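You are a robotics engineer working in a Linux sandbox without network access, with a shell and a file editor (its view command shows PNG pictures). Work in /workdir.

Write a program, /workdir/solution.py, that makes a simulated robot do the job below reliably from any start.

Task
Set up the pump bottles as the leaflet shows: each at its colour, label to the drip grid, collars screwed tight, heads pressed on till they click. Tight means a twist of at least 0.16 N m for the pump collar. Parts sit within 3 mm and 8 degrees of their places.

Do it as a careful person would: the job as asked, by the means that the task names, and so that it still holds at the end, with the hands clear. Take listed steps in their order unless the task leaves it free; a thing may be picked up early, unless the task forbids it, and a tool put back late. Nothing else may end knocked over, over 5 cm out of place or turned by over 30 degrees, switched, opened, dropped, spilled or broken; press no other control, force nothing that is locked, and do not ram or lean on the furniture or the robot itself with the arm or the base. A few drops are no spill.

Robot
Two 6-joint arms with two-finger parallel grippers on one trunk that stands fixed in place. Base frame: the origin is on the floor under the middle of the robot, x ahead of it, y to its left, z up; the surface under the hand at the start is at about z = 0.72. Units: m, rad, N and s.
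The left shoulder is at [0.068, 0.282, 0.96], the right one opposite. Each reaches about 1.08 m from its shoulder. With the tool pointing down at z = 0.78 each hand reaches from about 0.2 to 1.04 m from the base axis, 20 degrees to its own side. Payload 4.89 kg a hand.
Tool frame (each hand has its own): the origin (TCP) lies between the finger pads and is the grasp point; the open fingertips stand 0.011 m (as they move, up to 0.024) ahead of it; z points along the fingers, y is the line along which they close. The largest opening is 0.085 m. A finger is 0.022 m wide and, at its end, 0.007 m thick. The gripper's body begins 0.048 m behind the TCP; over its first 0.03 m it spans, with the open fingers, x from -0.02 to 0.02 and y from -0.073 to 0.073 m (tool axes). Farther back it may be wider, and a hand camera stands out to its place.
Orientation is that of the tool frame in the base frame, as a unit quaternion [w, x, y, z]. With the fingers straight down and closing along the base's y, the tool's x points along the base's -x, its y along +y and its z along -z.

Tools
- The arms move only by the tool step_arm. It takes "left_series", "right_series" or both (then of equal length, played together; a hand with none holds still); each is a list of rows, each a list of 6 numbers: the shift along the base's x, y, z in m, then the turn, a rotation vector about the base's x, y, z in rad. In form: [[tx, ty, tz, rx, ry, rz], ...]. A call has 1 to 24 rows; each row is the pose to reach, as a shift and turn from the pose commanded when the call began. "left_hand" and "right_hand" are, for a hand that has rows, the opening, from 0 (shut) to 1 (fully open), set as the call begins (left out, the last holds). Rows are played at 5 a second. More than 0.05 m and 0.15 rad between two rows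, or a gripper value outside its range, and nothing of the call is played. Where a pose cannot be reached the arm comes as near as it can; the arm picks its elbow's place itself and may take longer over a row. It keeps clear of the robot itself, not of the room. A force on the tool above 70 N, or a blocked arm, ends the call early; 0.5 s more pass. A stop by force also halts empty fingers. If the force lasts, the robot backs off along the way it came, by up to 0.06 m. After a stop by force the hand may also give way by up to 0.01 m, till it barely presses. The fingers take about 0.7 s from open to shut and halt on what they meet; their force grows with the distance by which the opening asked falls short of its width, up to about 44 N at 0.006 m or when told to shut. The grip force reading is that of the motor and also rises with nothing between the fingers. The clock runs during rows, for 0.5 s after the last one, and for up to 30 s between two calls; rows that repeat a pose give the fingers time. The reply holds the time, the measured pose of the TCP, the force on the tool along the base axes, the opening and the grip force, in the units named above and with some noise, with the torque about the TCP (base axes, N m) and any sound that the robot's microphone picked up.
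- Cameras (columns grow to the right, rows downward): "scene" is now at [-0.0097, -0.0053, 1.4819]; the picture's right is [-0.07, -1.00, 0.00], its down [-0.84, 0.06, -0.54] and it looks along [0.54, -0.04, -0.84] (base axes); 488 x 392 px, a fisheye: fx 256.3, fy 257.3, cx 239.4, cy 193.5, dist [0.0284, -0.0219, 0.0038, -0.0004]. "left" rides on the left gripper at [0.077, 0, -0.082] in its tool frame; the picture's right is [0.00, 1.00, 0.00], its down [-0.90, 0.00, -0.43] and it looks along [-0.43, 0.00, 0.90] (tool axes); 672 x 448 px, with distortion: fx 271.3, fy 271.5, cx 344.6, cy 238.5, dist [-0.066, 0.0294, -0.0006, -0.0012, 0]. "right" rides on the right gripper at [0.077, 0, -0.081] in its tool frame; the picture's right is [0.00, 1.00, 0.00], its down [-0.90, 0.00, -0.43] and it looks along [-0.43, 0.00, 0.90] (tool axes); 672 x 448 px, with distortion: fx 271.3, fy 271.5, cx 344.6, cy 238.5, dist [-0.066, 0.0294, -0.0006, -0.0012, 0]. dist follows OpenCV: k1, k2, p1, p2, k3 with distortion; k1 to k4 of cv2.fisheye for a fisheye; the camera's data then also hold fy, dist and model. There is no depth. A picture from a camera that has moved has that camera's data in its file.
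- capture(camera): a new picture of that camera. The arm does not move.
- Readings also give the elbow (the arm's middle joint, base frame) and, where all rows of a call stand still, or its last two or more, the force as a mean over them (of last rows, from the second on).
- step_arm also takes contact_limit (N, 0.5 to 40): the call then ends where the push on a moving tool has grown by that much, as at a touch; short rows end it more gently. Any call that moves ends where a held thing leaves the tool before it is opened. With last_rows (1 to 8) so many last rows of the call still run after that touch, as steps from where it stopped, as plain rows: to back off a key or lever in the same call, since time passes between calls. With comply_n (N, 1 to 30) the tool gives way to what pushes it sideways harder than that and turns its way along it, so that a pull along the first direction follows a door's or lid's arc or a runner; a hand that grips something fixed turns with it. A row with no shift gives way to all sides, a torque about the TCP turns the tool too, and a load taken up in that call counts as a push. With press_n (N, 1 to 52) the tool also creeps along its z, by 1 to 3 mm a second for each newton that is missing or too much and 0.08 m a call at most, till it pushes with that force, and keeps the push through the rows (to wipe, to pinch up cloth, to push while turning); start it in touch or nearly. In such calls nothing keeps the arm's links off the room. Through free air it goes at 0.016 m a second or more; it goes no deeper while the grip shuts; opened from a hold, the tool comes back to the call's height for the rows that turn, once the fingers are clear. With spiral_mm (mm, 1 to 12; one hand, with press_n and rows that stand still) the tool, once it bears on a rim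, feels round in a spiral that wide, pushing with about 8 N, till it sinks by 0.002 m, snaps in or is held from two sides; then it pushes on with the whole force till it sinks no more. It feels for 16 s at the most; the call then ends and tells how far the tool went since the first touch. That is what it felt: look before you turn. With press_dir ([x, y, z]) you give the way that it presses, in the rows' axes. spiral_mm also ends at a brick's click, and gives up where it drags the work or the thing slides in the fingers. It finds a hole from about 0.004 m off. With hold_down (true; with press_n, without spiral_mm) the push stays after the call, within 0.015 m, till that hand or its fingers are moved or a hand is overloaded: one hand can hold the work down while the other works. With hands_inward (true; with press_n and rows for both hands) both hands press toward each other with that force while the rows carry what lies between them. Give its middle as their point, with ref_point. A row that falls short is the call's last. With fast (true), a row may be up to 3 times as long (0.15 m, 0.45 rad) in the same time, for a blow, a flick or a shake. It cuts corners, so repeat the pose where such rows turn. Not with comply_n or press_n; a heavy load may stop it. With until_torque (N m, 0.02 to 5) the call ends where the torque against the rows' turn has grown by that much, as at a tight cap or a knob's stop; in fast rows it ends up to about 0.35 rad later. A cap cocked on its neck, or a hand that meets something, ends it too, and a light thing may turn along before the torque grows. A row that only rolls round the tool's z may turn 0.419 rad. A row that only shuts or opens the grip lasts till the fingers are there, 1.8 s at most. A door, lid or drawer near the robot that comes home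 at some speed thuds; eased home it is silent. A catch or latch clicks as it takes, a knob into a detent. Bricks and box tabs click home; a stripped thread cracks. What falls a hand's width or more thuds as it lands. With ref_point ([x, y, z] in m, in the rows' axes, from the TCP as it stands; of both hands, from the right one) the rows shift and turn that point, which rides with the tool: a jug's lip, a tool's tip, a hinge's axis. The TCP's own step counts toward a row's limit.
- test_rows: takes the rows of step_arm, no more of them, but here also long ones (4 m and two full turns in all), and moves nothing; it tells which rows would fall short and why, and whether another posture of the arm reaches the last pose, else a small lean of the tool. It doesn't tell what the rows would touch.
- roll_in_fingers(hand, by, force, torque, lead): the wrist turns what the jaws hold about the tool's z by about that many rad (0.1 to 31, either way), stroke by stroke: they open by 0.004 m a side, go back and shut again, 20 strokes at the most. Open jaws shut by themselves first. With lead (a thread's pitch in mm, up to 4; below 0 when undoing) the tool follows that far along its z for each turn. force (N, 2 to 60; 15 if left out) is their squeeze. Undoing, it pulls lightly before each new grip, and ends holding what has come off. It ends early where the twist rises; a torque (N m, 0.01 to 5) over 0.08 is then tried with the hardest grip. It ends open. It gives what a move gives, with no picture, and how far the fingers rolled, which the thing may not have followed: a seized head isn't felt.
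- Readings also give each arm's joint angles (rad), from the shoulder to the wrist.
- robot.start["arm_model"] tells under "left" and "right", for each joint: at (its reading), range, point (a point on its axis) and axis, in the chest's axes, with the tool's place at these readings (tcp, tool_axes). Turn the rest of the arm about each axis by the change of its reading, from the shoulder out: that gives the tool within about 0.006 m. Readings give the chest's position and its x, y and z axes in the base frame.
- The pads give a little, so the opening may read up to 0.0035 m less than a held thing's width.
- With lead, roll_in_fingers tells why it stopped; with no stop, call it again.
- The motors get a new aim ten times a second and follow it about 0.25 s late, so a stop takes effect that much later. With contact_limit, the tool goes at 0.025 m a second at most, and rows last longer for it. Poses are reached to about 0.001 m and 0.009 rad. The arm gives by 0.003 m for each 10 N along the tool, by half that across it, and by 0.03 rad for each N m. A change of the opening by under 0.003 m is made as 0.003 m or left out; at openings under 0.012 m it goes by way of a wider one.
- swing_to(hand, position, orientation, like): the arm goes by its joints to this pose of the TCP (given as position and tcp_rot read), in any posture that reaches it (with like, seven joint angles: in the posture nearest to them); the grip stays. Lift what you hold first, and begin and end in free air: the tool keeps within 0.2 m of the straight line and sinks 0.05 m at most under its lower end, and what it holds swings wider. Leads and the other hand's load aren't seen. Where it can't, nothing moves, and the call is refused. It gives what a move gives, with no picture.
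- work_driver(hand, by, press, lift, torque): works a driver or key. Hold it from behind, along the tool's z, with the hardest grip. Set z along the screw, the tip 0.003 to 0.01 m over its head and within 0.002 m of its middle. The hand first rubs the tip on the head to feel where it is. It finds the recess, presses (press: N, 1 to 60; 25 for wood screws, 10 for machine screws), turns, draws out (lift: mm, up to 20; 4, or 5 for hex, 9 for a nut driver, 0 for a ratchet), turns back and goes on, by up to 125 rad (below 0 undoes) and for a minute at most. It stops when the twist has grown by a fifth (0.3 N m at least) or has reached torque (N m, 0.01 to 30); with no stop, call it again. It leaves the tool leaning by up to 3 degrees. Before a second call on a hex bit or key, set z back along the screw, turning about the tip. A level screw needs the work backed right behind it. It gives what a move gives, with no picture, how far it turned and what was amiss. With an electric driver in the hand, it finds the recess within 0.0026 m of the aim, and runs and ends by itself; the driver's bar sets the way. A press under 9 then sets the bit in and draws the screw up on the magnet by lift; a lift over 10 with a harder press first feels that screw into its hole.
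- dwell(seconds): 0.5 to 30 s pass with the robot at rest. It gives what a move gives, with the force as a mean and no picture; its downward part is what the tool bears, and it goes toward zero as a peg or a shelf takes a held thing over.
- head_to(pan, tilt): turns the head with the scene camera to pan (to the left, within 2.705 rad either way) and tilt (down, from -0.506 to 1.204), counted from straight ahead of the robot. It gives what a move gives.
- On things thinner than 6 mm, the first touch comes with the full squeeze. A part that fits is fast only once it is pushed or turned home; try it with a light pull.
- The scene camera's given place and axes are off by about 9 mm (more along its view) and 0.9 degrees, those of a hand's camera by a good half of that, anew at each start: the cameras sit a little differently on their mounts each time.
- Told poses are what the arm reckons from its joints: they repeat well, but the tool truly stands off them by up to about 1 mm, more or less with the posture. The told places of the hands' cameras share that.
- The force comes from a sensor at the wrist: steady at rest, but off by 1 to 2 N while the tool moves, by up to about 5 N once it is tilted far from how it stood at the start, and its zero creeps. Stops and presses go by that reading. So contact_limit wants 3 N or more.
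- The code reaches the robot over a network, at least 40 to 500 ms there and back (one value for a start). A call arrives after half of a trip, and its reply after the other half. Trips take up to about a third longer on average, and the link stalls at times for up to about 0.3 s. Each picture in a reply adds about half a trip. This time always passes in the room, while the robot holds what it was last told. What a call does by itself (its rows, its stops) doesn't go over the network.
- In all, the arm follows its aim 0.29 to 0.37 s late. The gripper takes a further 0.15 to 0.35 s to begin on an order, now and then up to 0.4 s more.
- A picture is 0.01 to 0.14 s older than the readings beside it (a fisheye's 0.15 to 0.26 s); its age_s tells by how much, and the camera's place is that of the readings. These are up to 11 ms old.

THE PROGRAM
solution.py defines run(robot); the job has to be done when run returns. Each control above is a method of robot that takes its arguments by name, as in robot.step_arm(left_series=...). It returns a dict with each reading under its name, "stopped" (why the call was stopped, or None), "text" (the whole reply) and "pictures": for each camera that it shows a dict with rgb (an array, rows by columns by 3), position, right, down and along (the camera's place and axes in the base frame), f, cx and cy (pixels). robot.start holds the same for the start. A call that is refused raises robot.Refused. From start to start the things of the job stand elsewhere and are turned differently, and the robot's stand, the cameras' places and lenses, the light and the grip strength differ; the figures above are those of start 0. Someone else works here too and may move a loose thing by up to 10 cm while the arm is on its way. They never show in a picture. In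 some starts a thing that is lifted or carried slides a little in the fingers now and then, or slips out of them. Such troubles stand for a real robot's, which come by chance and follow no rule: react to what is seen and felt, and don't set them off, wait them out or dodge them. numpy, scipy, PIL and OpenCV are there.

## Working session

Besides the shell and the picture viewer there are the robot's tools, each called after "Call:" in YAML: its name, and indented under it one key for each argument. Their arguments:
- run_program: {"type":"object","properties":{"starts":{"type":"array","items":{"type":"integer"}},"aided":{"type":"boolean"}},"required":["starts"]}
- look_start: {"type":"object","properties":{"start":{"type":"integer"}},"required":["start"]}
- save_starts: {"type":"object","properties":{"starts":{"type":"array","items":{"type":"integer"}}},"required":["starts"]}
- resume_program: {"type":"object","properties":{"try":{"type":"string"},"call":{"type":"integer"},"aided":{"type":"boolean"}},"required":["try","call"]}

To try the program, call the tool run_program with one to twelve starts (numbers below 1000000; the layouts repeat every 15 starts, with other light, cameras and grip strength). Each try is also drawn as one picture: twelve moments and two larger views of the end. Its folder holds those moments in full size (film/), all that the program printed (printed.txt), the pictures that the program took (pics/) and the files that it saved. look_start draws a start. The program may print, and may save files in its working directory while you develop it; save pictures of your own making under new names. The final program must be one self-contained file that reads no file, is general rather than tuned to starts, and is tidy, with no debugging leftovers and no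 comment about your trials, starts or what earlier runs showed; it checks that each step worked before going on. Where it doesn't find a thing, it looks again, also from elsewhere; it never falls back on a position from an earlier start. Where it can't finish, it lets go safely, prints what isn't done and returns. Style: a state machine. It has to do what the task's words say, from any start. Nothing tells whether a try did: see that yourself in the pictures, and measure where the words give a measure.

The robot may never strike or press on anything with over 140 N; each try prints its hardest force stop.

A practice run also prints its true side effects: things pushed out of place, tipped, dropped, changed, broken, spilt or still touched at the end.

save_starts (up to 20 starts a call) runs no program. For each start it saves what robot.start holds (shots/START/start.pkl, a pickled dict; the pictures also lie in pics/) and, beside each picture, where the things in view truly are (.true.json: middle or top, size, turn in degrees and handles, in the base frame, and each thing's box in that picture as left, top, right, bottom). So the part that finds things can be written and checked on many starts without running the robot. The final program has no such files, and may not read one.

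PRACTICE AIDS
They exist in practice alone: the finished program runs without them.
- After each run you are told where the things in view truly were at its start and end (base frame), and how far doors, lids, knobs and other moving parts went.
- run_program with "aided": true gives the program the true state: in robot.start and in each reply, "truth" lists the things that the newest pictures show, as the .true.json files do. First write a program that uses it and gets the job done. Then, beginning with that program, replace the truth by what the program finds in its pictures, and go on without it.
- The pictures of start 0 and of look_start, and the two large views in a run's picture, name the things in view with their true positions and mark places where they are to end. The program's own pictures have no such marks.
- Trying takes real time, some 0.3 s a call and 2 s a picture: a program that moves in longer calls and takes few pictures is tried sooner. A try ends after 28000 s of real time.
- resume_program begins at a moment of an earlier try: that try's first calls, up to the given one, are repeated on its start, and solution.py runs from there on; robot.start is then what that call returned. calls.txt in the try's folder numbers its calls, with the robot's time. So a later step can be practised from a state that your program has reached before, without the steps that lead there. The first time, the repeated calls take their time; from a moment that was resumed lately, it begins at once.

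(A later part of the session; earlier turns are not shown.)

```bash
cd /workdir && sed -n 275,600p src/f_job.py
```

```text
        """The poses between which the shut fingertips can push a low thing into the open, or None."""
        skin, alone = pose.at(shape.skin), Planner(self.kind, self.seat, [(shape, pose)], [])
        shifts = self.free_shifts(shape, pose)[:16] if np.ptp(skin[:, 2]) < 60 * MM else []
        for share, shift in itertools.product((0.5, 0.3, 0.7, 0.1, 0.9), shifts):
            ahead = unit(shift)
            across = skin @ np.cross(EZ, ahead)
            lane = skin[np.abs(across - across.min() - share * np.ptp(across)) < 4 * MM]
            back = np.r_[lane[(lane @ ahead).argmin(), :2], max(skin[:, 2].min(), TRAY_Z) + 4 * MM]
            for gap, tilt, aside in itertools.product((20, 16, 12), (0, 15, -15, 30, -30), (0, 180, 90, -90)):
                tip = back - ahead * gap * MM + EZ * 11 * MM * np.sin(abs(tilt) * DEG)
                start = Pose(tip, tool_axes(np.arctan2(ahead[1], ahead[0]) + aside * DEG, tilt * DEG)) @ Pose(-EZ * fingertip(0))
                end = start.shifted(shift + ahead * (gap - 10) * MM)
                if reachable(start, 0.04) and reachable(end, 0.04) and all(
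                        planner.clearance(0, tool) > 2.5 * MM for planner, tool in ((alone, start), (self, start), (self, end))):
                    return start, end
        return None


DOWN = [0, 0, -1]
CLEAR_Z = 1.08                  # of the TCP, above everything on the table
TABLE_CIRCLE = (0.7, 0.1), 0.6  # the part of the table that the arm can serve
MOST_VISITS = 12                # of one state for one step
SEEN = 0.5                      # the share of a thing's edges that tells that it is at its seat
TIGHT = 0.27                    # N m, with a margin over the twist that is asked
COLLAR_FREE = 42 * MM           # the opening at which the fingers turn around a collar,
COLLAR_TOUCHED = 30 * MM        # and that at which they grip it lightly
STROKE_END = 2.6                # of the wrist's last joint, either way


class State(enum.Enum):
    PARK = enum.auto()
    SURVEY = enum.auto()
    CALIBRATE = enum.auto()
    TAKE_STOCK = enum.auto()
    CHOOSE = enum.auto()
    LOOK_AROUND = enum.auto()
    APPROACH = enum.auto()
    SWEEP = enum.auto()
    MAKE_ROOM = enum.auto()
    GRASP = enum.auto()
    SET_DOWN = enum.auto()
    CARRY = enum.auto()
    SEAT = enum.auto()
    VERIFY = enum.auto()
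    TIGHTEN = enum.auto()
    ALIGN = enum.auto()
    PRESS = enum.auto()
    RETIGHTEN = enum.auto()
    RECOVER = enum.auto()
    INSPECT = enum.auto()
    GIVE_UP = enum.auto()
    DONE = enum.auto()


class Job:
    """Each state has the method of its name, which returns the next state."""

    def __init__(self, robot):
        self.robot, self.arm = robot, Arm(robot, "left")
        self.visits = Counter()
        self.views = []         # of the last survey
        self.stand = None       # its pose
        self.furniture = []     # shapes and poses of the trays and the leaflet
        self.holes = []         # of the rack: where inserts were seen to hang, the latest first
        self.loose = []         # the things that lie about
        self.steps = []
        self.step = None        # the one in hand
        self.thing = None       # the thing for that step
        self.plan = None        # how that thing is taken
        self.holding = False
        self.shunned = []       # poses of the tool at which a grasp failed

    def run(self):
        state = State.PARK
        while state is not State.DONE:
            self.visits[state] += 1
            if self.visits[state] > MOST_VISITS:
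                state = State.GIVE_UP
            try:
                state = getattr(self, state.name.lower())()
            except (Stopped, self.robot.Refused) as trouble:
                print(f"Interrupted in {state.name}: {trouble}")
                state = State.DONE if state is State.GIVE_UP else State.RECOVER
        undone = [step.name for step in self.steps if not step.done] if self.steps else ["all; the stand wasn't found"]
        print("Not done: " + "; ".join(undone) if undone else "The pump bottles are set up.")

    # ---- what is known

    def assembly(self):
        """The stand with all that is in its place."""
        return Assembly([(STAND, Pose())] + [(step.kind.shape, step.seat) for step in self.steps if step.done])

    def rack(self):
        """Its shape and pose, once both its outer holes are known."""
        return [(RACK, Pose.upright(*(a + b) / 2, np.arctan2(*(b - a)[1::-1])))
                for a, b in itertools.combinations(self.holes, 2) if abs(np.linalg.norm(a - b) / MM - RACK_SPAN) < 4][:1]

    def around(self):
        """The shapes and poses of what isn't part of the stand, without the thing being worked on."""
        return self.furniture + self.rack() + [(thing.shape, thing.pose) for thing in self.loose if thing is not self.thing]

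    def obstacles(self):
        return [(shape, self.stand @ place) for shape, place in self.assembly().parts] + self.around()

    def load(self):
        return [(self.thing.shape, self.arm.pose @ self.plan.grip.inverse())] if self.holding else []

    def planner(self):
        return Planner(self.step.kind, self.stand @ self.step.seat, self.obstacles(), self.shunned)

    def safe_height(self, tool):
        """The height of the TCP at which the hand and its load pass over what stands on their way to a pose."""
        way, top = np.linspace(self.arm.pose.p, tool.p, 12), TRAY_Z + BOTTLE_HEIGHT * MM
        for shape, pose in self.obstacles():
            points = pose.at(shape.skin)
            if shape is LEAFLET:
                points = points[cdist(points[:, :2], way[:, :2]).min(1) < 0.1]
            top = points[:, 2].max(initial=top)
        carried = [(gripper_shape(0.03, True), Pose())] + [(shape, self.plan.grip.inverse()) for shape, _ in self.load()]
        return top + 25 * MM - min(shape.lowest(Pose(R=at.R) @ place) for at in (tool, self.arm.pose) for shape, place in carried)

    def over(self, tool):
        """The pose at the safe height, or where it is if that is higher, as far as the arm reaches."""
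        return within_reach(tool.raised(max(self.safe_height(tool) - tool.p[2], 0)))

    def travel(self, goal, **options):
        self.arm.travel(goal, self.safe_height(goal), **options)

    def hover(self, tool, opening):
        """Go to where the fingers can come down to a pose."""
        self.travel(within_reach(backed(tool, max(self.safe_height(tool) - tool.p[2], 0.04))), opening=opening)

    def collar(self):
        """The step of the collar on the bottle that is being worked on."""
        return next(step for step in self.steps if step.kind is COLLAR_KIND and step.place is self.step.place)

    def still_holding(self):
        return abs(self.arm.opening - self.plan.width) < 4 * MM

    def missing(self, kind):
        """How many things of a kind are needed and not known."""
        return sum(step.kind is kind and not step.done for step in self.steps) - sum(thing.kind is kind for thing in self.loose)

    def search(self, kind, views, centre, radius, fallen=False, hints=()):
        """Add the missing things of a kind that stand within a circle, and on request those that have fallen there."""
        if not self.missing(kind):
            return
        fits = find(kind.look, views, centre, radius, self.obstacles())
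        found = [(fit.support + 0.1, Thing(kind, fit.pose)) for fit in fits]
        if fallen and sum(fit.support > 0.8 for fit in fits) < self.missing(kind):
            fits = kind.tumbled.find(views, centre, radius, self.obstacles(), [*hints, *(fit.pose for fit in fits)])
            found += [(fit.support, Thing(kind, fit.pose, astray=True)) for fit in fits]
            found.sort(key=lambda rated: -rated[0])
        for _, thing in found:
            if self.missing(kind) and all(np.linalg.norm(other.middle - thing.middle) > 15 * MM for other in self.loose):
                self.loose.append(thing)
                if kind is INSERT_KIND and not thing.astray:
                    self.holes.insert(0, thing.pose.p)

    def follow_stand(self, view):
        """Bring the stand's pose up to date; tells whether it was seen."""
        look, hiding = replace(STAND_LOOK, shape=self.assembly(), support=0.5), self.around() + self.load()
        fits = [fit_shape(look.shape, self.stand, [view], standing(self.stand), screens=hiding)]
        if fits[0].support < 0.76 or fits[0].count < 150:
            fits = find(look, [view], self.stand.p, 0.15, hiding, hints=[fits[0].pose])
        if fits:
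            self.stand = Pose.upright(*fits[0].pose.p, fits[0].pose.yaw)
        return bool(fits)

    def follow_load(self, view):
        """Bring the grip up to date: the thing may have slid, swung or rolled between the pads."""
        (shape, held), = self.load()
        ahead, across, along = self.arm.pose.R.T
        pads = self.arm.pose.at(EZ * 18 * MM)

        def fit(pose, play, reaches):
            return fit_shape(shape, pose, [view], [
                slide(ahead, max(play, 0.7) * MM), slide(across, 0.5 * MM), slide(along, play * MM),
                swing(across, pads, 1.5 * play * DEG), swing(ahead, pads, 0.3 * DEG),
                swing(pose.R[:, 2], pose.p, 5 * DEG)], reaches)

        def best_near(poses):
            return max((fit(pose, *search) for pose in poses for search in ((0.7, (5, 3, 2, 1.5)), (2.5, (9, 6, 4, 2, 1.5)))),
                       key=lambda other: other.support)

        best, moved = fit(held, 0.25, (3, 2, 1.5)), best_near(self.thing.kind.rolled(held))
        if moved.support > best.support + 0.08:
            best = moved
        if best.support < 0.65:
            swung = best_near(Pose(pads, turn(across * angle * DEG)) @ held.shifted(along * slip * MM - pads)
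                              for angle in range(-48, 49, 8) for slip in (0, 4))
            swung = best_near(self.thing.kind.rolled(swung.pose))
            if swung.support > best.support + 0.15:
                best = swung
        if best.support > 0.4:
            self.plan.grip = best.pose.inverse() @ self.arm.pose

    def seat_in(self, step, view, screens):
        """Where a step's thing belongs; a bottle has a little play in its pocket."""
        place = self.stand @ step.place
        stack = [(other.kind.shape, Pose(EZ * other.height * MM)) for other in self.steps
                 if other.done and other.place is step.place and other is not step]
        if stack:
            others = [(shape, pose) for shape, pose in self.obstacles() if pose.level_distance(place) > 5 * MM]
            fit = fit_shape(Assembly(stack), place, [view], standing(place, 0.7 * MM, 0.2 * MM), (3, 2, 1.5),
                            others + screens)
            if fit.support > 0.5 and fit.pose.distance(place) < 2.5 * MM:
                place = Pose(fit.pose.p, place.R)
        return place.raised(step.height * MM)

    def examine(self, step):
        """Look for a step's thing at or a little above its seat, from other sides too if need be."""
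        kind, sightings = step.kind, []
        for heading in (90, 130, 50):
            above = Pose((self.stand @ step.seat).p, tool_axes(self.stand.yaw + heading * DEG))
            self.travel(self.over(above), opening=FULL_OPENING)
            view = self.arm.look()
            self.follow_stand(view)
            seat = self.stand @ step.seat
            seat = self.seat_in(step, view, [(kind.shape, seat), (kind.shape, seat.raised(kind.loose_at * MM))])
            hiding = [(shape, pose.raised(-1.2 * MM)) for shape, pose in self.obstacles()
                      if shape is not kind.shape or pose.distance(seat) > 5 * MM]
            poses = [seat, *(seat @ other for other in QUARTER_TURNS)] if kind.shape is BOTTLE else kind.rolled(seat)
            for pose in (pose.raised(height * MM) for pose in poses for height in (0, 4.5, 9)):
                freedoms = standing(pose, 0.2 * MM, 3 * MM) + [swing(axis, pose.p, 0.5 * DEG) for axis in (EX, EY)]
                sightings.append((seat, fit_shape(kind.shape, pose, [view], freedoms, screens=hiding)))
            if max(fit.support for _, fit in sightings) > 0.55:
                break
        return max(sightings, key=lambda sighting: sighting[1].evidence)

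    # ---- getting to know the table

    def park(self):
        spare = Arm(self.robot, "right")
        spare.move(spare.pose.raised(1.1 - spare.pose.p[2]), Pose((0.35, -0.55, 1.1), spare.pose.R))
        return State.SURVEY

    def survey(self):
        """Take pictures of the whole table, each time from other places, and find the stand in them."""
        aside = (0, 10, -8)[(self.visits[State.SURVEY] - 1) % 3]
        self.views = []
        for radius, tilt, bearings in ((0.58, 0, (5, -25, -55)), (0.78, 15, (-55, -25, 5))):
            for bearing in (np.array(bearings) + aside) * DEG:
                point = (*(SHOULDER + turn(EZ * bearing) @ EX * radius)[:2], CLEAR_Z)
                self.arm.travel(Pose(point, tool_axes(bearing, tilt * DEG)), CLEAR_Z,
                                opening=None if self.holding else FULL_OPENING)
                self.views.append(self.arm.look())
                self.views[-1].screens += self.load()
        look, freedoms = replace(STAND_LOOK, shape=self.assembly()), standing if self.steps else adrift
        fits = [fit for view in self.views for fit in find(look, [view], *TABLE_CIRCLE, freedoms=freedoms)]
        if not fits:
            return State.SURVEY
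        pose = max(fits, key=lambda fit: fit.evidence).pose
        self.stand = Pose.upright(*pose.p[:2], TABLE_Z, pose.yaw)
        return State.CALIBRATE if not self.steps else State.CARRY if self.holding else State.TAKE_STOCK

    def calibrate(self):
        """Look at the stand from several sides to learn how the camera sits, and read its tabs."""
        close = []
        for heading, tilt in ((160, 0), (90, 25), (25, 0), (90, -10)):
            middle = self.stand.at(EZ * 25 * MM)
            self.travel(self.arm.vantage(middle, self.stand.yaw + heading * DEG, tilt * DEG, 0.24))
            close.append(self.arm.look())
        fit = calibrate_mount(self.views + close, self.stand)
        if fit.support < 0.65:
            return State.SURVEY
        self.stand, self.arm.mount = fit.pose, close[0].mount
        tabs = self.stand.at(np.array(TABS) * MM)
        self.steps = leaflet_steps(max(itertools.permutations(COLOURS), key=lambda colours: sum(
            view.feature(colour, tab).sum() for view in close for colour, tab in zip(colours, tabs))))
        return State.TAKE_STOCK

    def take_stock(self):
        """Find all else in the survey's pictures; at a second try also what has fallen."""
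        self.loose, self.thing = [], None
        self.furniture = [(look.shape, fit.pose) for look, number in ((TRAY_LOOK, 2), (LEAFLET_LOOK, 1))
                          for fit in find(look, self.views, *TABLE_CIRCLE)[:number]]
        for kind in KINDS:
            self.search(kind, self.views, *TABLE_CIRCLE)
        if self.step is None and self.visits[State.TAKE_STOCK] == 1 and any(map(self.missing, KINDS)):
            return State.SURVEY
        for kind in KINDS:
            self.search(kind, self.views, *TABLE_CIRCLE, fallen=True)
        return State.CHOOSE

    def look_around(self):
        """It isn't known where or how the thing lies: look at its last known place from three sides."""
        kind, last, middle = self.thing.kind, self.thing.pose, np.r_[self.thing.middle[:2], TABLE_Z + 30 * MM]
        self.loose, self.thing = [thing for thing in self.loose if thing is not self.thing], None
        bearing = Posture(Pose(middle, tool_axes(0))).bearing + (0, 25, -25)[(self.visits[State.LOOK_AROUND] - 1) % 3] * DEG
        views = []
        for aside in (-100, 0, 100):
            self.travel(self.over(self.arm.vantage(middle, bearing + aside * DEG, 0, 0.28)), opening=FULL_OPENING)
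            views.append(self.arm.look())
        self.follow_stand(min(views, key=lambda view: view.camera.level_distance(self.stand)))
        self.search(kind, views, middle, 0.24, fallen=True, hints=[last])
        for thing in self.loose:
            if not thing.views and np.linalg.norm((thing.middle - middle)[:2]) < 0.08:
                thing.views = views
        return State.CHOOSE

    # ---- taking a thing to its place

    def choose(self):
        """Take the leaflet's next step with the nearest thing that it can use, or first with one that has fallen."""
        waiting = [step for step in self.steps if not step.done]
        if not waiting:
            return State.INSPECT
        pairs = [(step, thing) for step in waiting for thing in self.loose
                 if thing.kind is step.kind and step.kind.shape is waiting[0].kind.shape]
        if not pairs:
            return State.SURVEY
        self.step, self.thing = min(pairs, key=lambda pair: np.linalg.norm(pair[1].pose.p - SHOULDER) - pair[1].astray)
        return State.APPROACH

    def approach(self):
        """Hover over the thing and see whether it is still there."""
        thing, kind = self.thing, self.thing.kind
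        if thing.astray and not thing.views:
            return State.LOOK_AROUND
        self.plan = self.planner().aside(thing.pose) if thing.in_the_way else self.planner().plan(thing.pose)
        if self.plan is None:
            return State.SWEEP if thing.views else State.LOOK_AROUND
        pose = self.plan.pose
        self.hover(self.plan.take, gape(self.plan.width))
        if thing.astray:
```

```bash
cd /workdir && grep -n "^[A-Z]\|find COLLAR\|plan\|sweep\|tumbled" runs/046_start45/trace.txt | grep -v "^[0-9]*:\(GRASP\|CARRY\|SEAT\|VERIFY\)" | cut -c1-220 | awk 'NR<12 || NR>48' | head -120
```

```text
1:PARK 1 
3:SURVEY 1 
22:CALIBRATE 1 
42:TAKE_STOCK 1 
50:    find COLLAR_TOP 1.4s [ 509.4 -116.5  723.8] y-0.0 l0.0 n276 s1.00 | [ 447.2 -162.   723.8] y-0.0 l0.0 n279 s0.95 | [542.1 -64.4 723.8] y0.0 l0.0 n207 s0.95
52:CHOOSE 1 
53:APPROACH 1 drip grid in its frame
54:    plan 0.1s [936.5 374.9 723.6] y51.1 l0.0 heading 51 tilt -0 stretch 0.768 roll 0.79 cost 0.8 w 36.0
86:CHOOSE 1 drip grid in its frame
87:APPROACH 1 orange bottle at its tab
88:    plan 0.1s [984.  243.3 723.6] y-129.0 l0.0 heading 1 tilt 20 stretch 0.755 roll 0.07 cost 0.1 w 24.0
448:    plan 0.2s [ 447.2 -162.   723.8] y-0.0 l0.0 heading -45 tilt -0 stretch 0.587 roll 0.01 cost 0.0 w 32.0
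451:    find COLLAR_TOP 0.0s [ 447.2 -161.8  723.8] y-135.0 l0.0 n96 s0.94
483:TIGHTEN 1 collar tight on the orange bottle
532:CHOOSE 1 collar tight on the orange bottle
533:APPROACH 1 collar tight on the purple bottle
534:    plan 6.0s [ 570.4 -149.   724. ] y-120.0 l0.0 None
535:SWEEP 1 collar tight on the purple bottle
536:    sweep 19.9s [ 570.4 -149.   724. ] y-120.0 l0.0 None
537:MAKE_ROOM 1 collar tight on the purple bottle
538:SURVEY 1 collar tight on the purple bottle
557:TAKE_STOCK 1 collar tight on the purple bottle
560:    find COLLAR_TOP 1.4s [ 570.4 -149.2  723.8] y0.0 l0.0 n331 s1.00
562:CHOOSE 2 collar tight on the purple bottle
563:APPROACH 2 collar tight on the purple bottle
564:    plan 6.4s [ 570.4 -149.2  723.8] y0.0 l0.0 None
565:LOOK_AROUND 1 collar tight on the purple bottle
575:    find COLLAR_TOP 0.6s [ 570.5 -149.3  724. ] y0.0 l0.0 n94 s0.88
576:CHOOSE 3 collar tight on the purple bottle
577:APPROACH 3 collar tight on the purple bottle
578:    plan 6.3s [ 570.5 -149.3  724. ] y0.0 l0.0 None
579:SWEEP 2 collar tight on the purple bottle
580:    sweep 20.2s [ 570.5 -149.3  724. ] y0.0 l0.0 None
581:MAKE_ROOM 2 collar tight on the purple bottle
582:SURVEY 2 collar tight on the purple bottle
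602:TAKE_STOCK 2 collar tight on the purple bottle
605:    find COLLAR_TOP 1.4s [ 570.2 -148.9  723.9] y-0.0 l0.0 n251 s0.97
607:CHOOSE 4 collar tight on the purple bottle
608:APPROACH 4 collar tight on the purple bottle
609:    plan 6.1s [ 570.2 -148.9  723.9] y-0.0 l0.0 None
610:LOOK_AROUND 2 collar tight on the purple bottle
620:    find COLLAR_TOP 0.5s [ 570.5 -149.4  723.9] y0.0 l0.0 n118 s0.86
621:CHOOSE 5 collar tight on the purple bottle
622:APPROACH 5 collar tight on the purple bottle
623:    plan 5.7s [ 570.5 -149.4  723.9] y0.0 l0.0 None
624:SWEEP 3 collar tight on the purple bottle
625:    sweep 19.5s [ 570.5 -149.4  723.9] y0.0 l0.0 None
626:MAKE_ROOM 3 collar tight on the purple bottle
627:SURVEY 3 collar tight on the purple bottle
646:TAKE_STOCK 3 collar tight on the purple bottle
649:    find COLLAR_TOP 1.4s [ 570.2 -149.   723.8] y0.0 l0.0 n336 s0.98
651:CHOOSE 6 collar tight on the purple bottle
652:APPROACH 6 collar tight on the purple bottle
653:    plan 5.6s [ 570.2 -149.   723.8] y0.0 l0.0 None
654:LOOK_AROUND 3 collar tight on the purple bottle
664:    find COLLAR_TOP 0.5s [ 570.6 -149.2  724. ] y-0.0 l0.0 n101 s0.97
665:CHOOSE 7 collar tight on the purple bottle
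666:APPROACH 7 collar tight on the purple bottle
667:    plan 5.8s [ 570.6 -149.2  724. ] y-0.0 l0.0 None
668:SWEEP 4 collar tight on the purple bottle
669:    sweep 18.6s [ 570.6 -149.2  724. ] y-0.0 l0.0 None
670:MAKE_ROOM 4 collar tight on the purple bottle
671:SURVEY 4 collar tight on the purple bottle
690:TAKE_STOCK 4 collar tight on the purple bottle
693:    find COLLAR_TOP 1.3s [ 570.2 -149.   723.9] y0.0 l0.0 n328 s0.97
695:CHOOSE 8 collar tight on the purple bottle
696:APPROACH 8 collar tight on the purple bottle
697:    plan 5.9s [ 570.2 -149.   723.9] y0.0 l0.0 None
698:LOOK_AROUND 4 collar tight on the purple bottle
708:    find COLLAR_TOP 0.5s [ 570.2 -149.1  724. ] y-0.0 l0.0 n96 s0.86
709:CHOOSE 9 collar tight on the purple bottle
710:APPROACH 9 collar tight on the purple bottle
711:    plan 5.9s [ 570.2 -149.1  724. ] y-0.0 l0.0 None
712:SWEEP 5 collar tight on the purple bottle
713:    sweep 19.4s [ 570.2 -149.1  724. ] y-0.0 l0.0 None
714:MAKE_ROOM 5 collar tight on the purple bottle
715:SURVEY 5 collar tight on the purple bottle
735:TAKE_STOCK 5 collar tight on the purple bottle
738:    find COLLAR_TOP 1.4s [ 570.2 -149.   724. ] y-0.0 l0.0 n249 s0.98
740:CHOOSE 10 collar tight on the purple bottle
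741:APPROACH 10 collar tight on the purple bottle
742:    plan 5.7s [ 570.2 -149.   724. ] y-0.0 l0.0 None
743:LOOK_AROUND 5 collar tight on the purple bottle
753:    find COLLAR_TOP 0.5s [ 570.5 -149.3  723.9] y-0.0 l0.0 n120 s0.95
754:CHOOSE 11 collar tight on the purple bottle
755:APPROACH 11 collar tight on the purple bottle
756:    plan 5.8s [ 570.5 -149.3  723.9] y-0.0 l0.0 None
757:SWEEP 6 collar tight on the purple bottle
758:    sweep 18.8s [ 570.5 -149.3  723.9] y-0.0 l0.0 None
759:MAKE_ROOM 6 collar tight on the purple bottle
760:SURVEY 6 collar tight on the purple bottle
779:TAKE_STOCK 6 collar tight on the purple bottle
782:    find COLLAR_TOP 1.4s [ 570.1 -148.9  723.8] y0.0 l0.0 n337 s0.98
784:CHOOSE 12 collar tight on the purple bottle
785:APPROACH 12 collar tight on the purple bottle
786:    plan 5.8s [ 570.1 -148.9  723.8] y0.0 l0.0 None
787:LOOK_AROUND 6 collar tight on the purple bottle
797:    find COLLAR_TOP 0.5s [ 570.3 -149.2  724. ] y-0.0 l0.0 n106 s0.94
798:GIVE_UP 0 collar tight on the purple bottle
```

```bash
cd /workdir && cat src/b_shapes.py
```

```text
# ----------------------------------------------------------------------------------------------
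# The things of the job. Each stands on its frame's origin; label, spout and grid face its -y.
# ----------------------------------------------------------------------------------------------

TABLE_Z = 0.720
TRAY_Z = TABLE_Z + 4 * MM
RACK_Z = TABLE_Z + 93 * MM
POCKET_X = (-75.0, 0.0, 75.0)
POCKET_Y = 32.15
GRID_Y = -43.0
STAND_FLOOR = 12.0
STAND_TOP = 40.0
BAR_PITCH = 9.31
BOTTLE_HEIGHT = 114.0
COLLAR_SEAT, THREAD_START = 102.0, 110.8
HEAD_SEAT, STEM_TOP = 136.0, 145.0
THREAD_LEAD = 3 * MM / (2 * np.pi)
RACK_SPAN = 130.0
COLOURS = ("teal", "orange", "purple")


def stand_shape():
    s = Shape(4)
    s.block((-117, -2, 0), (117, 69, STAND_TOP))
    s.block((-117, -68.7, 0), (117, 69, STAND_FLOOR))
    s.block((-100.5, GRID_Y - 23.5, 0), (100.5, GRID_Y + 23.5, 16.6))
    s.block((-95.8, GRID_Y - 18.8, STAND_FLOOR), (95.8, GRID_Y + 18.8, 30), hollow=True)
    for x in POCKET_X:
        s.block((x - 23.2, POCKET_Y - 23.2, STAND_FLOOR), (x + 23.2, POCKET_Y + 23.2, 60), hollow=True)
        s.rectangle((x, POCKET_Y, STAND_TOP), (23.2, 0, 0), (0, 23.2, 0))
        s.rectangle((x, 1.87, STAND_TOP + 0.2), (20, 0, 0), (0, 4.27, 0))
        s.line((x - 19, -2.4, 24.4), (x + 19, -2.4, 24.4))
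        for side in (-20, 20):
            s.line((x + side, -2.4, 24.4), (x + side, -2.4, STAND_TOP))
    s.line((-117, 69, STAND_TOP), (117, 69, STAND_TOP))
    for side in (-117, 117):
        s.line((side, -2, STAND_TOP), (side, 69, STAND_TOP))
        s.line((side, -68.7, STAND_FLOOR), (side, -2, STAND_FLOOR))
    s.rectangle((0, GRID_Y, 16.6), (95.8, 0, 0), (0, 18.8, 0))
    s.rectangle((0, GRID_Y, 16.6), (100.5, 0, 0), (0, 23.5, 0))
    return s


def grid_shape():
    s = Shape(6)
    s.rounded_block((-94, -18.1, 0), (94, 18.1, 13.8), 2.5)
    for x in np.arange(-9, 10) * BAR_PITCH:
        s.rectangle((x, 0, 13.8), (2.35, 0, 0), (0, 15.5, 0))
    return s


def bottle_shape():
    s = Shape(3)
    s.rounded_block((-22.55, -22.55, 0), (22.55, 22.55, 98.2), 5.4)
    s.rectangle((0, -22.7, 64), (16.6, 0, 0), (0, 0, 21.15))
    s.spacing = 1.5 * MM
    s.drum(97, BOTTLE_HEIGHT, 12)
    s.drum(98, 120, 8, hollow=True)
    s.circle(BOTTLE_HEIGHT, 8)
    s.circle(BOTTLE_HEIGHT - 0.3, 12)
    s.line((0, 0, 100), (0, 0, 113), 12)
    return s


def insert_shape(whole=True):
    """Its origin is under the flange, where it hangs in the rack or in a bottle."""
    s = Shape(1.5)
    for bottom, top, radius in ((0, 3, 12), (0, 17, 7), (14, 31, 3.5), (-29, 2, 7.25), (-84, -26, 2.3)):
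        if whole or bottom >= 0:
            s.rounded_drum(bottom, top, radius, 1)
    return s


def collar_shape(whole=True):
    """Its side mirrors what is around it, so an upright one is best placed by its top alone."""
    s = Shape(1.5)
    s.drum(0, 17, 15.15)
    s.drum(-1, 30, 7.3, hollow=True)
    s.circle(17, 15.15)
    s.circle(17, 7.3)
    if whole:
        s.drum(0, 16, 16.1)
        s.drum(-1, 15, 12.6, hollow=True)
        s.circle(0, 16.1)
        s.circle(0, 12.6)
    return s


def head_shape():
    s = Shape(1.5)
    s.drum(0, 17, 10.35, 1.25)
    s.circle(17, 10.35, 1.25, 1)
    s.circle(0, 10.35, 0.5, -1)
    s.circle(0, 3.8)
    s.line((0, 0, 0), (0, 0, 15.75), 10.35)
    s.block((-2.8, -27, 10.4), (2.8, 0, 16), 2.8)
    s.line((0, -11, 13.2), (0, -23.5, 13.2), 2.8)
    s.line((0, -24, 12.9), (0, -27.5, 10.25), 2.8)
    s.line((-2.5, -28.4, 10.25), (2.5, -28.4, 10.25))
    return s


def rack_shape():
    """The bridge in which the inserts hang; its origin is on its top."""
    s = Shape()
    s.block((-95, -18, -12), (95, 18, -1.5))
    for side in (-91, 91):
        s.block((side - 4, -18, -89), (side + 4, 18, -1.5))
    return s


def tray_shape():
    """Its rim."""
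    s = Shape(4)
    s.block((-120, -140, 0), (120, 140, 15.5))
    s.block((-116, -136, -5), (116, 136, 40), hollow=True)
    s.rectangle((0, 0, 15.7), (120, 0, 0), (0, 140, 0), trim=12)
    return s


def leaflet_shape():
    """A card that leans back; its origin is under its foot."""
    s = Shape(10)
    s.wedge((-210, 0, 0), (210, 153, 265))
    s.rectangle((0, 76.5, 133.5), (210, 0, 0), (0, 76.5, 131.5))
    return s


def fingertip(opening):
    """How far the fingertips stand ahead of the TCP at this opening."""
    link = 57.15 * MM
    return 24.3 * MM - link + np.sqrt(link ** 2 - (opening / 2 - 5.2 * MM) ** 2)


@lru_cache
def gripper_shape(opening, with_camera=False):
    """In the tool's frame."""
    s = Shape()
    if with_camera:
        s.block((30, -25, -115), (100, 25, -65))
    half, tip = opening / 2 / MM, fingertip(opening) / MM
    for side in (-1, 1):
        for width, inner, outer, back, front in ((11, half, half + 7.5, tip - 38, tip),
                                                 (8, half + 1, half + 13.5, tip - 50, tip - 7),
                                                 (19, half + 2, half + 17, tip - 60, tip - 42),
                                                 (19, min(half + 2, half / 2 + 9), 70, tip - 100, tip - 54)):
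            s.block((-width, min(side * inner, side * outer), back), (width, max(side * inner, side * outer), front))
    s.block((-30, -40, -130), (30, 40, -68))
    return s


STAND, RACK, TRAY, LEAFLET = stand_shape(), rack_shape(), tray_shape(), leaflet_shape()
GRID, BOTTLE, HEAD = grid_shape(), bottle_shape(), head_shape()
INSERT, INSERT_TOP = insert_shape(), insert_shape(whole=False)
COLLAR, COLLAR_TOP = collar_shape(), collar_shape(whole=False)
```

```bash
cd /workdir && cat src/a_geom.py src/e_arm.py
```

```text
"""Sets up the pump bottles in their stand: drip grid, bottles, inserts, collars and heads.

The left arm does the work and finds everything with its own camera. Things are spotted by their
colours and placed by fitting their known shapes to the edges in the pictures.
"""

import enum
import itertools
from collections import Counter
from copy import copy
from dataclasses import dataclass, replace
from functools import cached_property, lru_cache

import cv2
import numpy as np
from scipy.optimize import least_squares
from scipy.spatial.distance import cdist
from scipy.spatial.transform import Rotation

MM = 0.001
DEG = np.pi / 180
EX, EY, EZ = np.eye(3)


# ----------------------------------------------------------------------------------------------
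# Geometry
# ----------------------------------------------------------------------------------------------

def unit(v):
    return v / np.maximum(np.linalg.norm(v, axis=-1, keepdims=True), 1e-12)


def turn(vector):
    return cv2.Rodrigues(np.asarray(vector, float))[0]


def turn_of(matrix):
    return Rotation.from_matrix(matrix).as_rotvec()


def ramp(value, low, high):
    return np.clip((value - low) / (high - low), 0, 1)


def wrap(angle, period=2 * np.pi):
    return (angle + period / 2) % period - period / 2


def lattice(xs, ys, zs):
    return np.stack(np.meshgrid(xs, ys, zs), -1).reshape(-1, 3).astype(float)


class Pose:
    """A rigid frame: origin p and axes R (columns)."""

    def __init__(self, p=(0, 0, 0), R=np.eye(3)):
        self.p, self.R = np.array(p, float), np.array(R, float)

    @staticmethod
    def upright(x, y, z, yaw=0.0):
        return Pose((x, y, z), turn(EZ * yaw))

    def __matmul__(self, other):
        return Pose(self.at(other.p), self.R @ other.R)

    def inverse(self):
        return Pose(-self.p @ self.R, self.R.T)

    def at(self, local):
        return np.asarray(local, float) @ self.R.T + self.p

    def local(self, points):
        return (np.asarray(points, float) - self.p) @ self.R

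    def shifted(self, shift):
        return Pose(self.p + shift, self.R)

    def raised(self, height):
        return self.shifted(EZ * height)

    def spun(self, angle):
        """Turned about the vertical through its own origin."""
        return Pose(self.p, turn(EZ * angle) @ self.R)

    def twisted(self, twist):
        """Moved by a twist: the shift of the base's origin, then a rotation vector."""
        spin, at = twist[3:], self.p
        return Pose(at + twist[:3] + np.cross(spin, at), turn(spin) @ self.R)

    @property
    def yaw(self):
        return np.arctan2(self.R[1, 0] - self.R[0, 1], self.R[0, 0] + self.R[1, 1])

    @property
    def lean(self):
        return np.arccos(np.clip(self.R[2, 2], -1, 1))

    def distance(self, other):
        return np.linalg.norm(self.p - other.p)

    def level_distance(self, other):
        return np.linalg.norm(self.p[:2] - other.p[:2])

    def angle(self, other):
        return np.linalg.norm(turn_of(self.R @ other.R.T))


def slide(direction, spread):
    """A freedom of a fit: a shift along a direction, with its expected spread."""
    return np.r_[direction, 0, 0, 0] * spread


def swing(axis, pivot, spread):
    """A freedom of a fit: a turn about an axis through a pivot, with its expected spread."""
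    return np.r_[np.cross(pivot, axis), axis] * spread


# ----------------------------------------------------------------------------------------------
# Shapes: edges to look for, and solids that hide them (given in mm)
# ----------------------------------------------------------------------------------------------

class Shape:
    def __init__(self, spacing=2.0):
        self.spacing = spacing * MM             # between the points of an edge
        self.grain = max(spacing, 4) * MM       # between the points of its skin
        self.points, self.tangents, self.facings = np.zeros((3, 0, 3))
        self.radii = np.zeros(0)
        self.solids, self.hollows = [], []
        self.low, self.high = np.full(3, np.inf), np.full(3, -np.inf)

    def _add(self, points, tangents, radius=0.0, facing=(0, 0, 0)):
        self.points = np.vstack([self.points, points])
        self.tangents = np.vstack([self.tangents, np.broadcast_to(tangents, points.shape)])
        self.facings = np.vstack([self.facings, np.broadcast_to(facing, points.shape)])
        self.radii = np.r_[self.radii, np.full(len(points), radius)]

    def line(self, a, b, radius=0.0, facing=(0, 0, 0)):
        """A sharp edge or, with a radius, the outlines of a rod (of its quarter that faces one way)."""
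        a, b = np.array(a) * MM, np.array(b) * MM
        n = max(1, int(np.linalg.norm(b - a) / self.spacing + 0.37))
        points = a + np.outer((np.arange(n) + 1) / (n + 1), b - a)
        for side in ((1, -1) if radius else (0,)):
            self._add(points, unit(b - a), side * radius * MM, facing)

    def rectangle(self, middle, a, b, trim=1.0):
        middle, a, b = (np.array(v, float) for v in (middle, a, b))
        for along, across in ((a, b), (b, a)):
            along = along - unit(along) * trim
            for side in (-1, 1):
                self.line(middle + side * across - along, middle + side * across + along)

    def circle(self, z, radius, rounding=0.0, upward=1):
        """A sharp circular edge or, with a rounding, the outlines of the rounded upper or lower edge of a drum."""
        n = max(16, 4 * int(1.57 * radius * MM / self.spacing + 0.63))
        angle = (np.arange(n) + 0.5) * 2 * np.pi / n
        outward = np.c_[np.cos(angle), np.sin(angle), np.zeros(n)]
        points = (outward * (radius - rounding) + EZ * (z - upward * rounding)) * MM
        for side in ((1, -1) if rounding else (0,)):
            self._add(points, np.cross(EZ, outward), side * rounding * MM, abs(side) * unit(outward + EZ * upward))

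    def _solid(self, depth, low, high, hollow):
        (self.hollows if hollow else self.solids).append(depth)
        if not hollow:
            self.low, self.high = np.minimum(self.low, low), np.maximum(self.high, high)

    def block(self, low, high, rounding=0.0, hollow=False):
        low, high, r = np.array(low) * MM, np.array(high) * MM, rounding * MM

        def depth(p):
            q = np.abs(p - (low + high) / 2) - (high - low) / 2 + r
            return r - np.linalg.norm(np.maximum(q, 0), axis=-1) - np.minimum(q.max(-1), 0)
        self._solid(depth, low, high, hollow)

    def rounded_block(self, low, high, rounding):
        """A solid block with its outline."""
        self.block(low, high, rounding)
        middle, half = np.add(low, high) / 2, np.subtract(high, low) / 2 - rounding
        for axis, first, second in itertools.product(range(3), (-1, 1), (-1, 1)):
            facing, along = np.roll([0, first, second], axis), np.eye(3)[axis]
            self.line(middle + (facing - along) * half, middle + (facing + along) * half, rounding, unit(facing))

    def drum(self, z0, z1, radius, rounding=0.0, hollow=False):
        z0, z1, radius, r = z0 * MM, z1 * MM, radius * MM, rounding * MM

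        def depth(p):
            a = np.hypot(p[..., 0], p[..., 1]) - radius + r
            b = np.abs(p[..., 2] - (z0 + z1) / 2) - (z1 - z0) / 2 + r
            return r - np.hypot(np.maximum(a, 0), np.maximum(b, 0)) - np.minimum(np.maximum(a, b), 0)
        self._solid(depth, (-radius, -radius, z0), (radius, radius, z1), hollow)

    def rounded_drum(self, z0, z1, radius, rounding):
        """A solid drum with its outline."""
        self.drum(z0, z1, radius, rounding)
        self.circle(z0, radius, rounding, -1)
        self.circle(z1, radius, rounding, 1)
        self.line((0, 0, z0 + rounding), (0, 0, z1 - rounding), radius)

    def wedge(self, low, high):
        """The half of a block that lies under the slope from its lower front edge to its upper back edge."""
        low, high = np.array(low) * MM, np.array(high) * MM
        self.block(low / MM, high / MM)
        self.hollows.append(lambda p: (p - low) @ unit(np.cross(EX, high - low)))

    def depth(self, points):
        """How deep points lie inside the shape; below zero, how far outside."""
        depth = np.max([solid(points) for solid in self.solids], axis=0)
        for hollow in self.hollows:
            depth = np.minimum(depth, -hollow(points))
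        return depth

    @property
    def middle(self):
        return (self.low + self.high) / 2

    @cached_property
    def skin(self):
        """Points spread over the shape's surface."""
        points = lattice(*(np.linspace(a, b, int((b - a) / self.grain) + 2) for a, b in zip(self.low, self.high)))
        return points[np.abs(self.depth(points) - self.grain / 4) < self.grain / 2]

    def lowest(self, pose):
        return pose.at(self.skin)[:, 2].min()

    def edges(self, eye):
        """The edge points that show from a point of the shape's own frame, and their directions."""
        sight = eye - self.points
        sight = sight - self.tangents * np.sum(sight * self.tangents, 1, keepdims=True)
        sine = np.clip(np.abs(self.radii) / np.linalg.norm(sight, axis=1), 0, 1)[:, None]
        aside = np.cross(self.tangents, unit(sight)) * np.sign(self.radii)[:, None]
        outward = aside * np.sqrt(1 - sine ** 2) + unit(sight) * sine
        points = self.points + np.abs(self.radii)[:, None] * outward
        shown = np.sum((outward - 0.7 * self.facings) * self.facings, 1) >= 0
        shown &= ~self.hides(points, eye, -0.15 * MM)
        return points[shown], self.tangents[shown]

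    def hides(self, points, eye, margin):
        """Which points have this shape, grown by a margin, between them and the eye."""
        ray = eye - points
        ray = np.where(np.abs(ray) < 1e-9, 1e-9, ray)
        pad = max(margin, 0)
        a, b = (self.low - pad - points) / ray, (self.high + pad - points) / ray
        near, far = np.maximum(np.minimum(a, b).max(1), 0), np.minimum(np.maximum(a, b).min(1), 1)
        crossing = np.flatnonzero(near < far)
        steps = near[crossing, None] + (far - near)[crossing, None] * np.linspace(0, 1, 28) ** 1.6
        depth = self.depth(points[crossing, None] + steps[..., None] * ray[crossing, None])
        hidden = np.zeros(len(points), bool)
        hidden[crossing] = depth.max(1) > -margin
        return hidden


class Assembly:
    """Shapes that move as one, each with its pose in their common frame."""

    def __init__(self, parts):
        self.parts = parts
        self.middle = np.mean([place.at(shape.middle) for shape, place in parts], 0)

    def edges(self, eye):
        edges = [shape.edges(place.local(eye)) for shape, place in self.parts]
        points = np.vstack([place.at(points) for (_, place), (points, _) in zip(self.parts, edges)])
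        tangents = np.vstack([tangents @ place.R.T for (_, place), (_, tangents) in zip(self.parts, edges)])
        owners = np.repeat(np.arange(len(edges)), [len(points) for points, _ in edges])
        shown = np.ones(len(points), bool)
        for number, (shape, place) in enumerate(self.parts):
            others = shown & (owners != number)
            shown[others] = ~shape.hides(place.local(points[others]), place.local(eye), 0.6 * MM)
        return points[shown], tangents[shown]


# ----------------------------------------------------------------------------------------------
# The arms
# ----------------------------------------------------------------------------------------------

FULL_OPENING = 0.085
SHOULDER = np.array([0.06, 0.42, 0.96])     # where the first two axes of the left arm meet
LONGEST_STRETCH = 0.803
JOINT_RADIUS = 0.065
GIVE = 0.5 * MM                             # how far the arm yields to a newton along the tool


def tool_axes(heading, tilt=0.0):
    """The tool pointing down, then leant by tilt toward a heading; its camera trails behind."""
    return turn(EZ * heading) @ turn(-EY * tilt) @ np.diag([-1.0, 1.0, -1.0])


class Posture:
    """How the left arm stands for a pose of its tool."""

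    def __init__(self, tool):
        along = tool.R[:, 2]
        wrist = tool.p - along * 0.242
        x, y, _ = wrist - SHOULDER
        self.bearing = np.arctan2(y, x) + np.arcsin(min(0.134 / np.hypot(x, y), 1))
        across = turn(EZ * self.bearing) @ EY
        link = unit(np.cross(along, across))
        bend = wrist - 0.1 * link
        self.joints = np.array([tool.p - along * 0.17, wrist, bend, bend + 0.127 * across])
        self.stretch = np.linalg.norm(np.cross(bend - SHOULDER, across))    # of upper arm and forearm
        self.roll = np.arctan2(-link @ tool.R[:, 1], -link @ tool.R[:, 0])  # of the wrist's last joint
        self.possible = self.stretch < LONGEST_STRETCH and abs(self.roll) < 2.8 and abs(along @ across) < 0.9


def reachable(tool, rise):
    """Whether the arm reaches a pose, and one that much higher."""
    return Posture(tool).possible and Posture(tool.raised(rise)).possible


def within_reach(tool):
    """The pose, drawn toward the shoulder as far as the arm's length demands."""
    for _ in range(100):
        if Posture(tool).stretch < LONGEST_STRETCH:
            break
        tool = tool.shifted(unit((SHOULDER - tool.p) * (1, 1, 0)) * 4 * MM)
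    return tool


def backed(tool, height):
    """The pose that much higher on the line along which the open fingers come and go."""
    way = EZ - tool.R[:, 2]
    return tool.shifted(way * height / way[2])


class Stopped(Exception):
    """A move ended early that was not meant to."""


class Arm:
    def __init__(self, robot, side):
        self.robot, self.side = robot, side
        self.reply = robot.start
        self.pose = self.measured()
        self.mount = Pose()
        self.told_mounts = []
        self._note_camera(robot.start["pictures"][side])

    def reading(self, name):
        return np.array(self.reply[f"{self.side}_{name}"])

    def measured(self):
        w, x, y, z = self.reading("tcp_rot")
        return Pose(self.reading("position"), Rotation.from_quat([x, y, z, w]).as_matrix())

    @property
    def opening(self):
        return float(self.reading("opening"))

    @property
    def wrist(self):
        return self.reading("joint angles")[-1]

    @property
    def push(self):
        return self.reading("ft_force")[2]

    @property
    def twist(self):
        return self.reading("ft_torque")[2]

    @property
    def heard_click(self):
        sounds = [line for line in self.reply["text"].splitlines() if "heard" in line]
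        return any("snap" in line or "click" in line for line in sounds)

    def _note_camera(self, picture):
        """Average the camera's told place on the tool; it then gives the tool's pose with less noise."""
        told = told_pose(picture)
        self.told_mounts.append(self.measured().inverse() @ told)
        turns = Rotation.from_matrix([m.R for m in self.told_mounts])
        self.told_mount = Pose(np.median([m.p for m in self.told_mounts], 0), turns.mean().as_matrix())
        self.pose = told @ self.told_mount.inverse()

    def look(self):
        picture = self.robot.capture(camera=self.side)["pictures"][self.side]
        self._note_camera(picture)
        return View(picture, self.mount, [(gripper_shape(round(self.opening, 4)), self.pose)])

    def vantage(self, point, heading, tilt, distance):
        """The tool's pose from which the camera sees a point from this far, clear of the fingers."""
        axes = tool_axes(heading, tilt)
        camera = Pose(R=axes) @ self.told_mount
        return within_reach(Pose(point - camera.at(unit(np.array([0, -0.14, 1])) * distance), axes))

    def step(self, rows, opening=None, **options):
        """One call with rows that count from the pose commanded last; tells whether they ran to their end."""
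        options[f"{self.side}_series"] = np.asarray(rows, float).tolist()
        if opening is not None:
            options[f"{self.side}_hand"] = float(np.clip(opening / FULL_OPENING, 0, 1))
        self.reply = self.robot.step_arm(**options)
        self.pose = self.measured()
        if self.reply["stopped"] and not options.keys() & {"contact_limit", "until_torque", "press_n"}:
            raise Stopped(self.reply["stopped"])
        return not self.reply["stopped"]

    def rest(self, rows=3, **options):
        return self.step(np.zeros((rows, 6)), **options)

    def set_fingers(self, opening):
        self.rest(1, opening=opening)

    def move(self, *goals, stride=0.04, rest=2, **options):
        """Go through the goals in straight lines, a stride for each row, and rest at the last."""
        poses, start = [], self.pose
        for goal in goals:
            spin = turn_of(goal.R @ start.R.T)
            n = int(max(start.distance(goal) / stride, np.linalg.norm(spin) / 0.125)) + 1
            poses += [Pose(start.p + (goal.p - start.p) * k / n, turn(spin * k / n) @ start.R) for k in range(1, n + 1)]
            start = goal
        poses += [start] * rest
        for first in range(0, len(poses), 24):
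            batch = poses[first:first + 24]
            if not self.step([np.r_[p.p - self.pose.p, turn_of(p.R @ self.pose.R.T)] for p in batch], **options):
                return False
            if self.pose.distance(batch[-1]) < 1.5 * MM:
                self.pose = batch[-1]
        return True

    def travel(self, goal, height, **options):
        """Go to a pose by way of a height, turning the way that the wrist's range allows."""
        start, end = (within_reach(p.raised(max(height - p.p[2], 0))) for p in (self.pose, goal))
        first, last = Posture(start), Posture(end)
        spin = last.roll - first.roll + wrap(last.bearing - first.bearing)
        lean = turn_of(end.spun(-spin).R @ start.R.T)
        shares = np.linspace(0, 1, int(abs(spin) / 1.2) + 2)
        way = [Pose(start.p + (end.p - start.p) * k, turn(lean * k) @ start.R).spun(spin * k) for k in shares]
        self.move(*map(within_reach, way), goal, **options)
        if self.pose.distance(goal) > 10 * MM:
            raise Stopped("the arm fell short")

    def roll(self, angle, rise=0.0, pace=0.4, **options):
        """Turn the upright tool about its axis in one call, rising evenly."""
        n = int(np.ceil(abs(angle) / pace - 1e-6)) or 1
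        shares = np.minimum(np.arange(1, min(n + 2, 24) + 1) / n, 1)
        return self.step(np.outer(shares, (0, 0, rise, 0, 0, angle)), **options)

    def ease(self, free_push):
        """Back off until the tool no longer bears on what is under it."""
        for _ in range(3):
            if self.push - free_push > 2:
                self.move(self.pose.raised(0.9 * GIVE * (self.push - free_push)))
```

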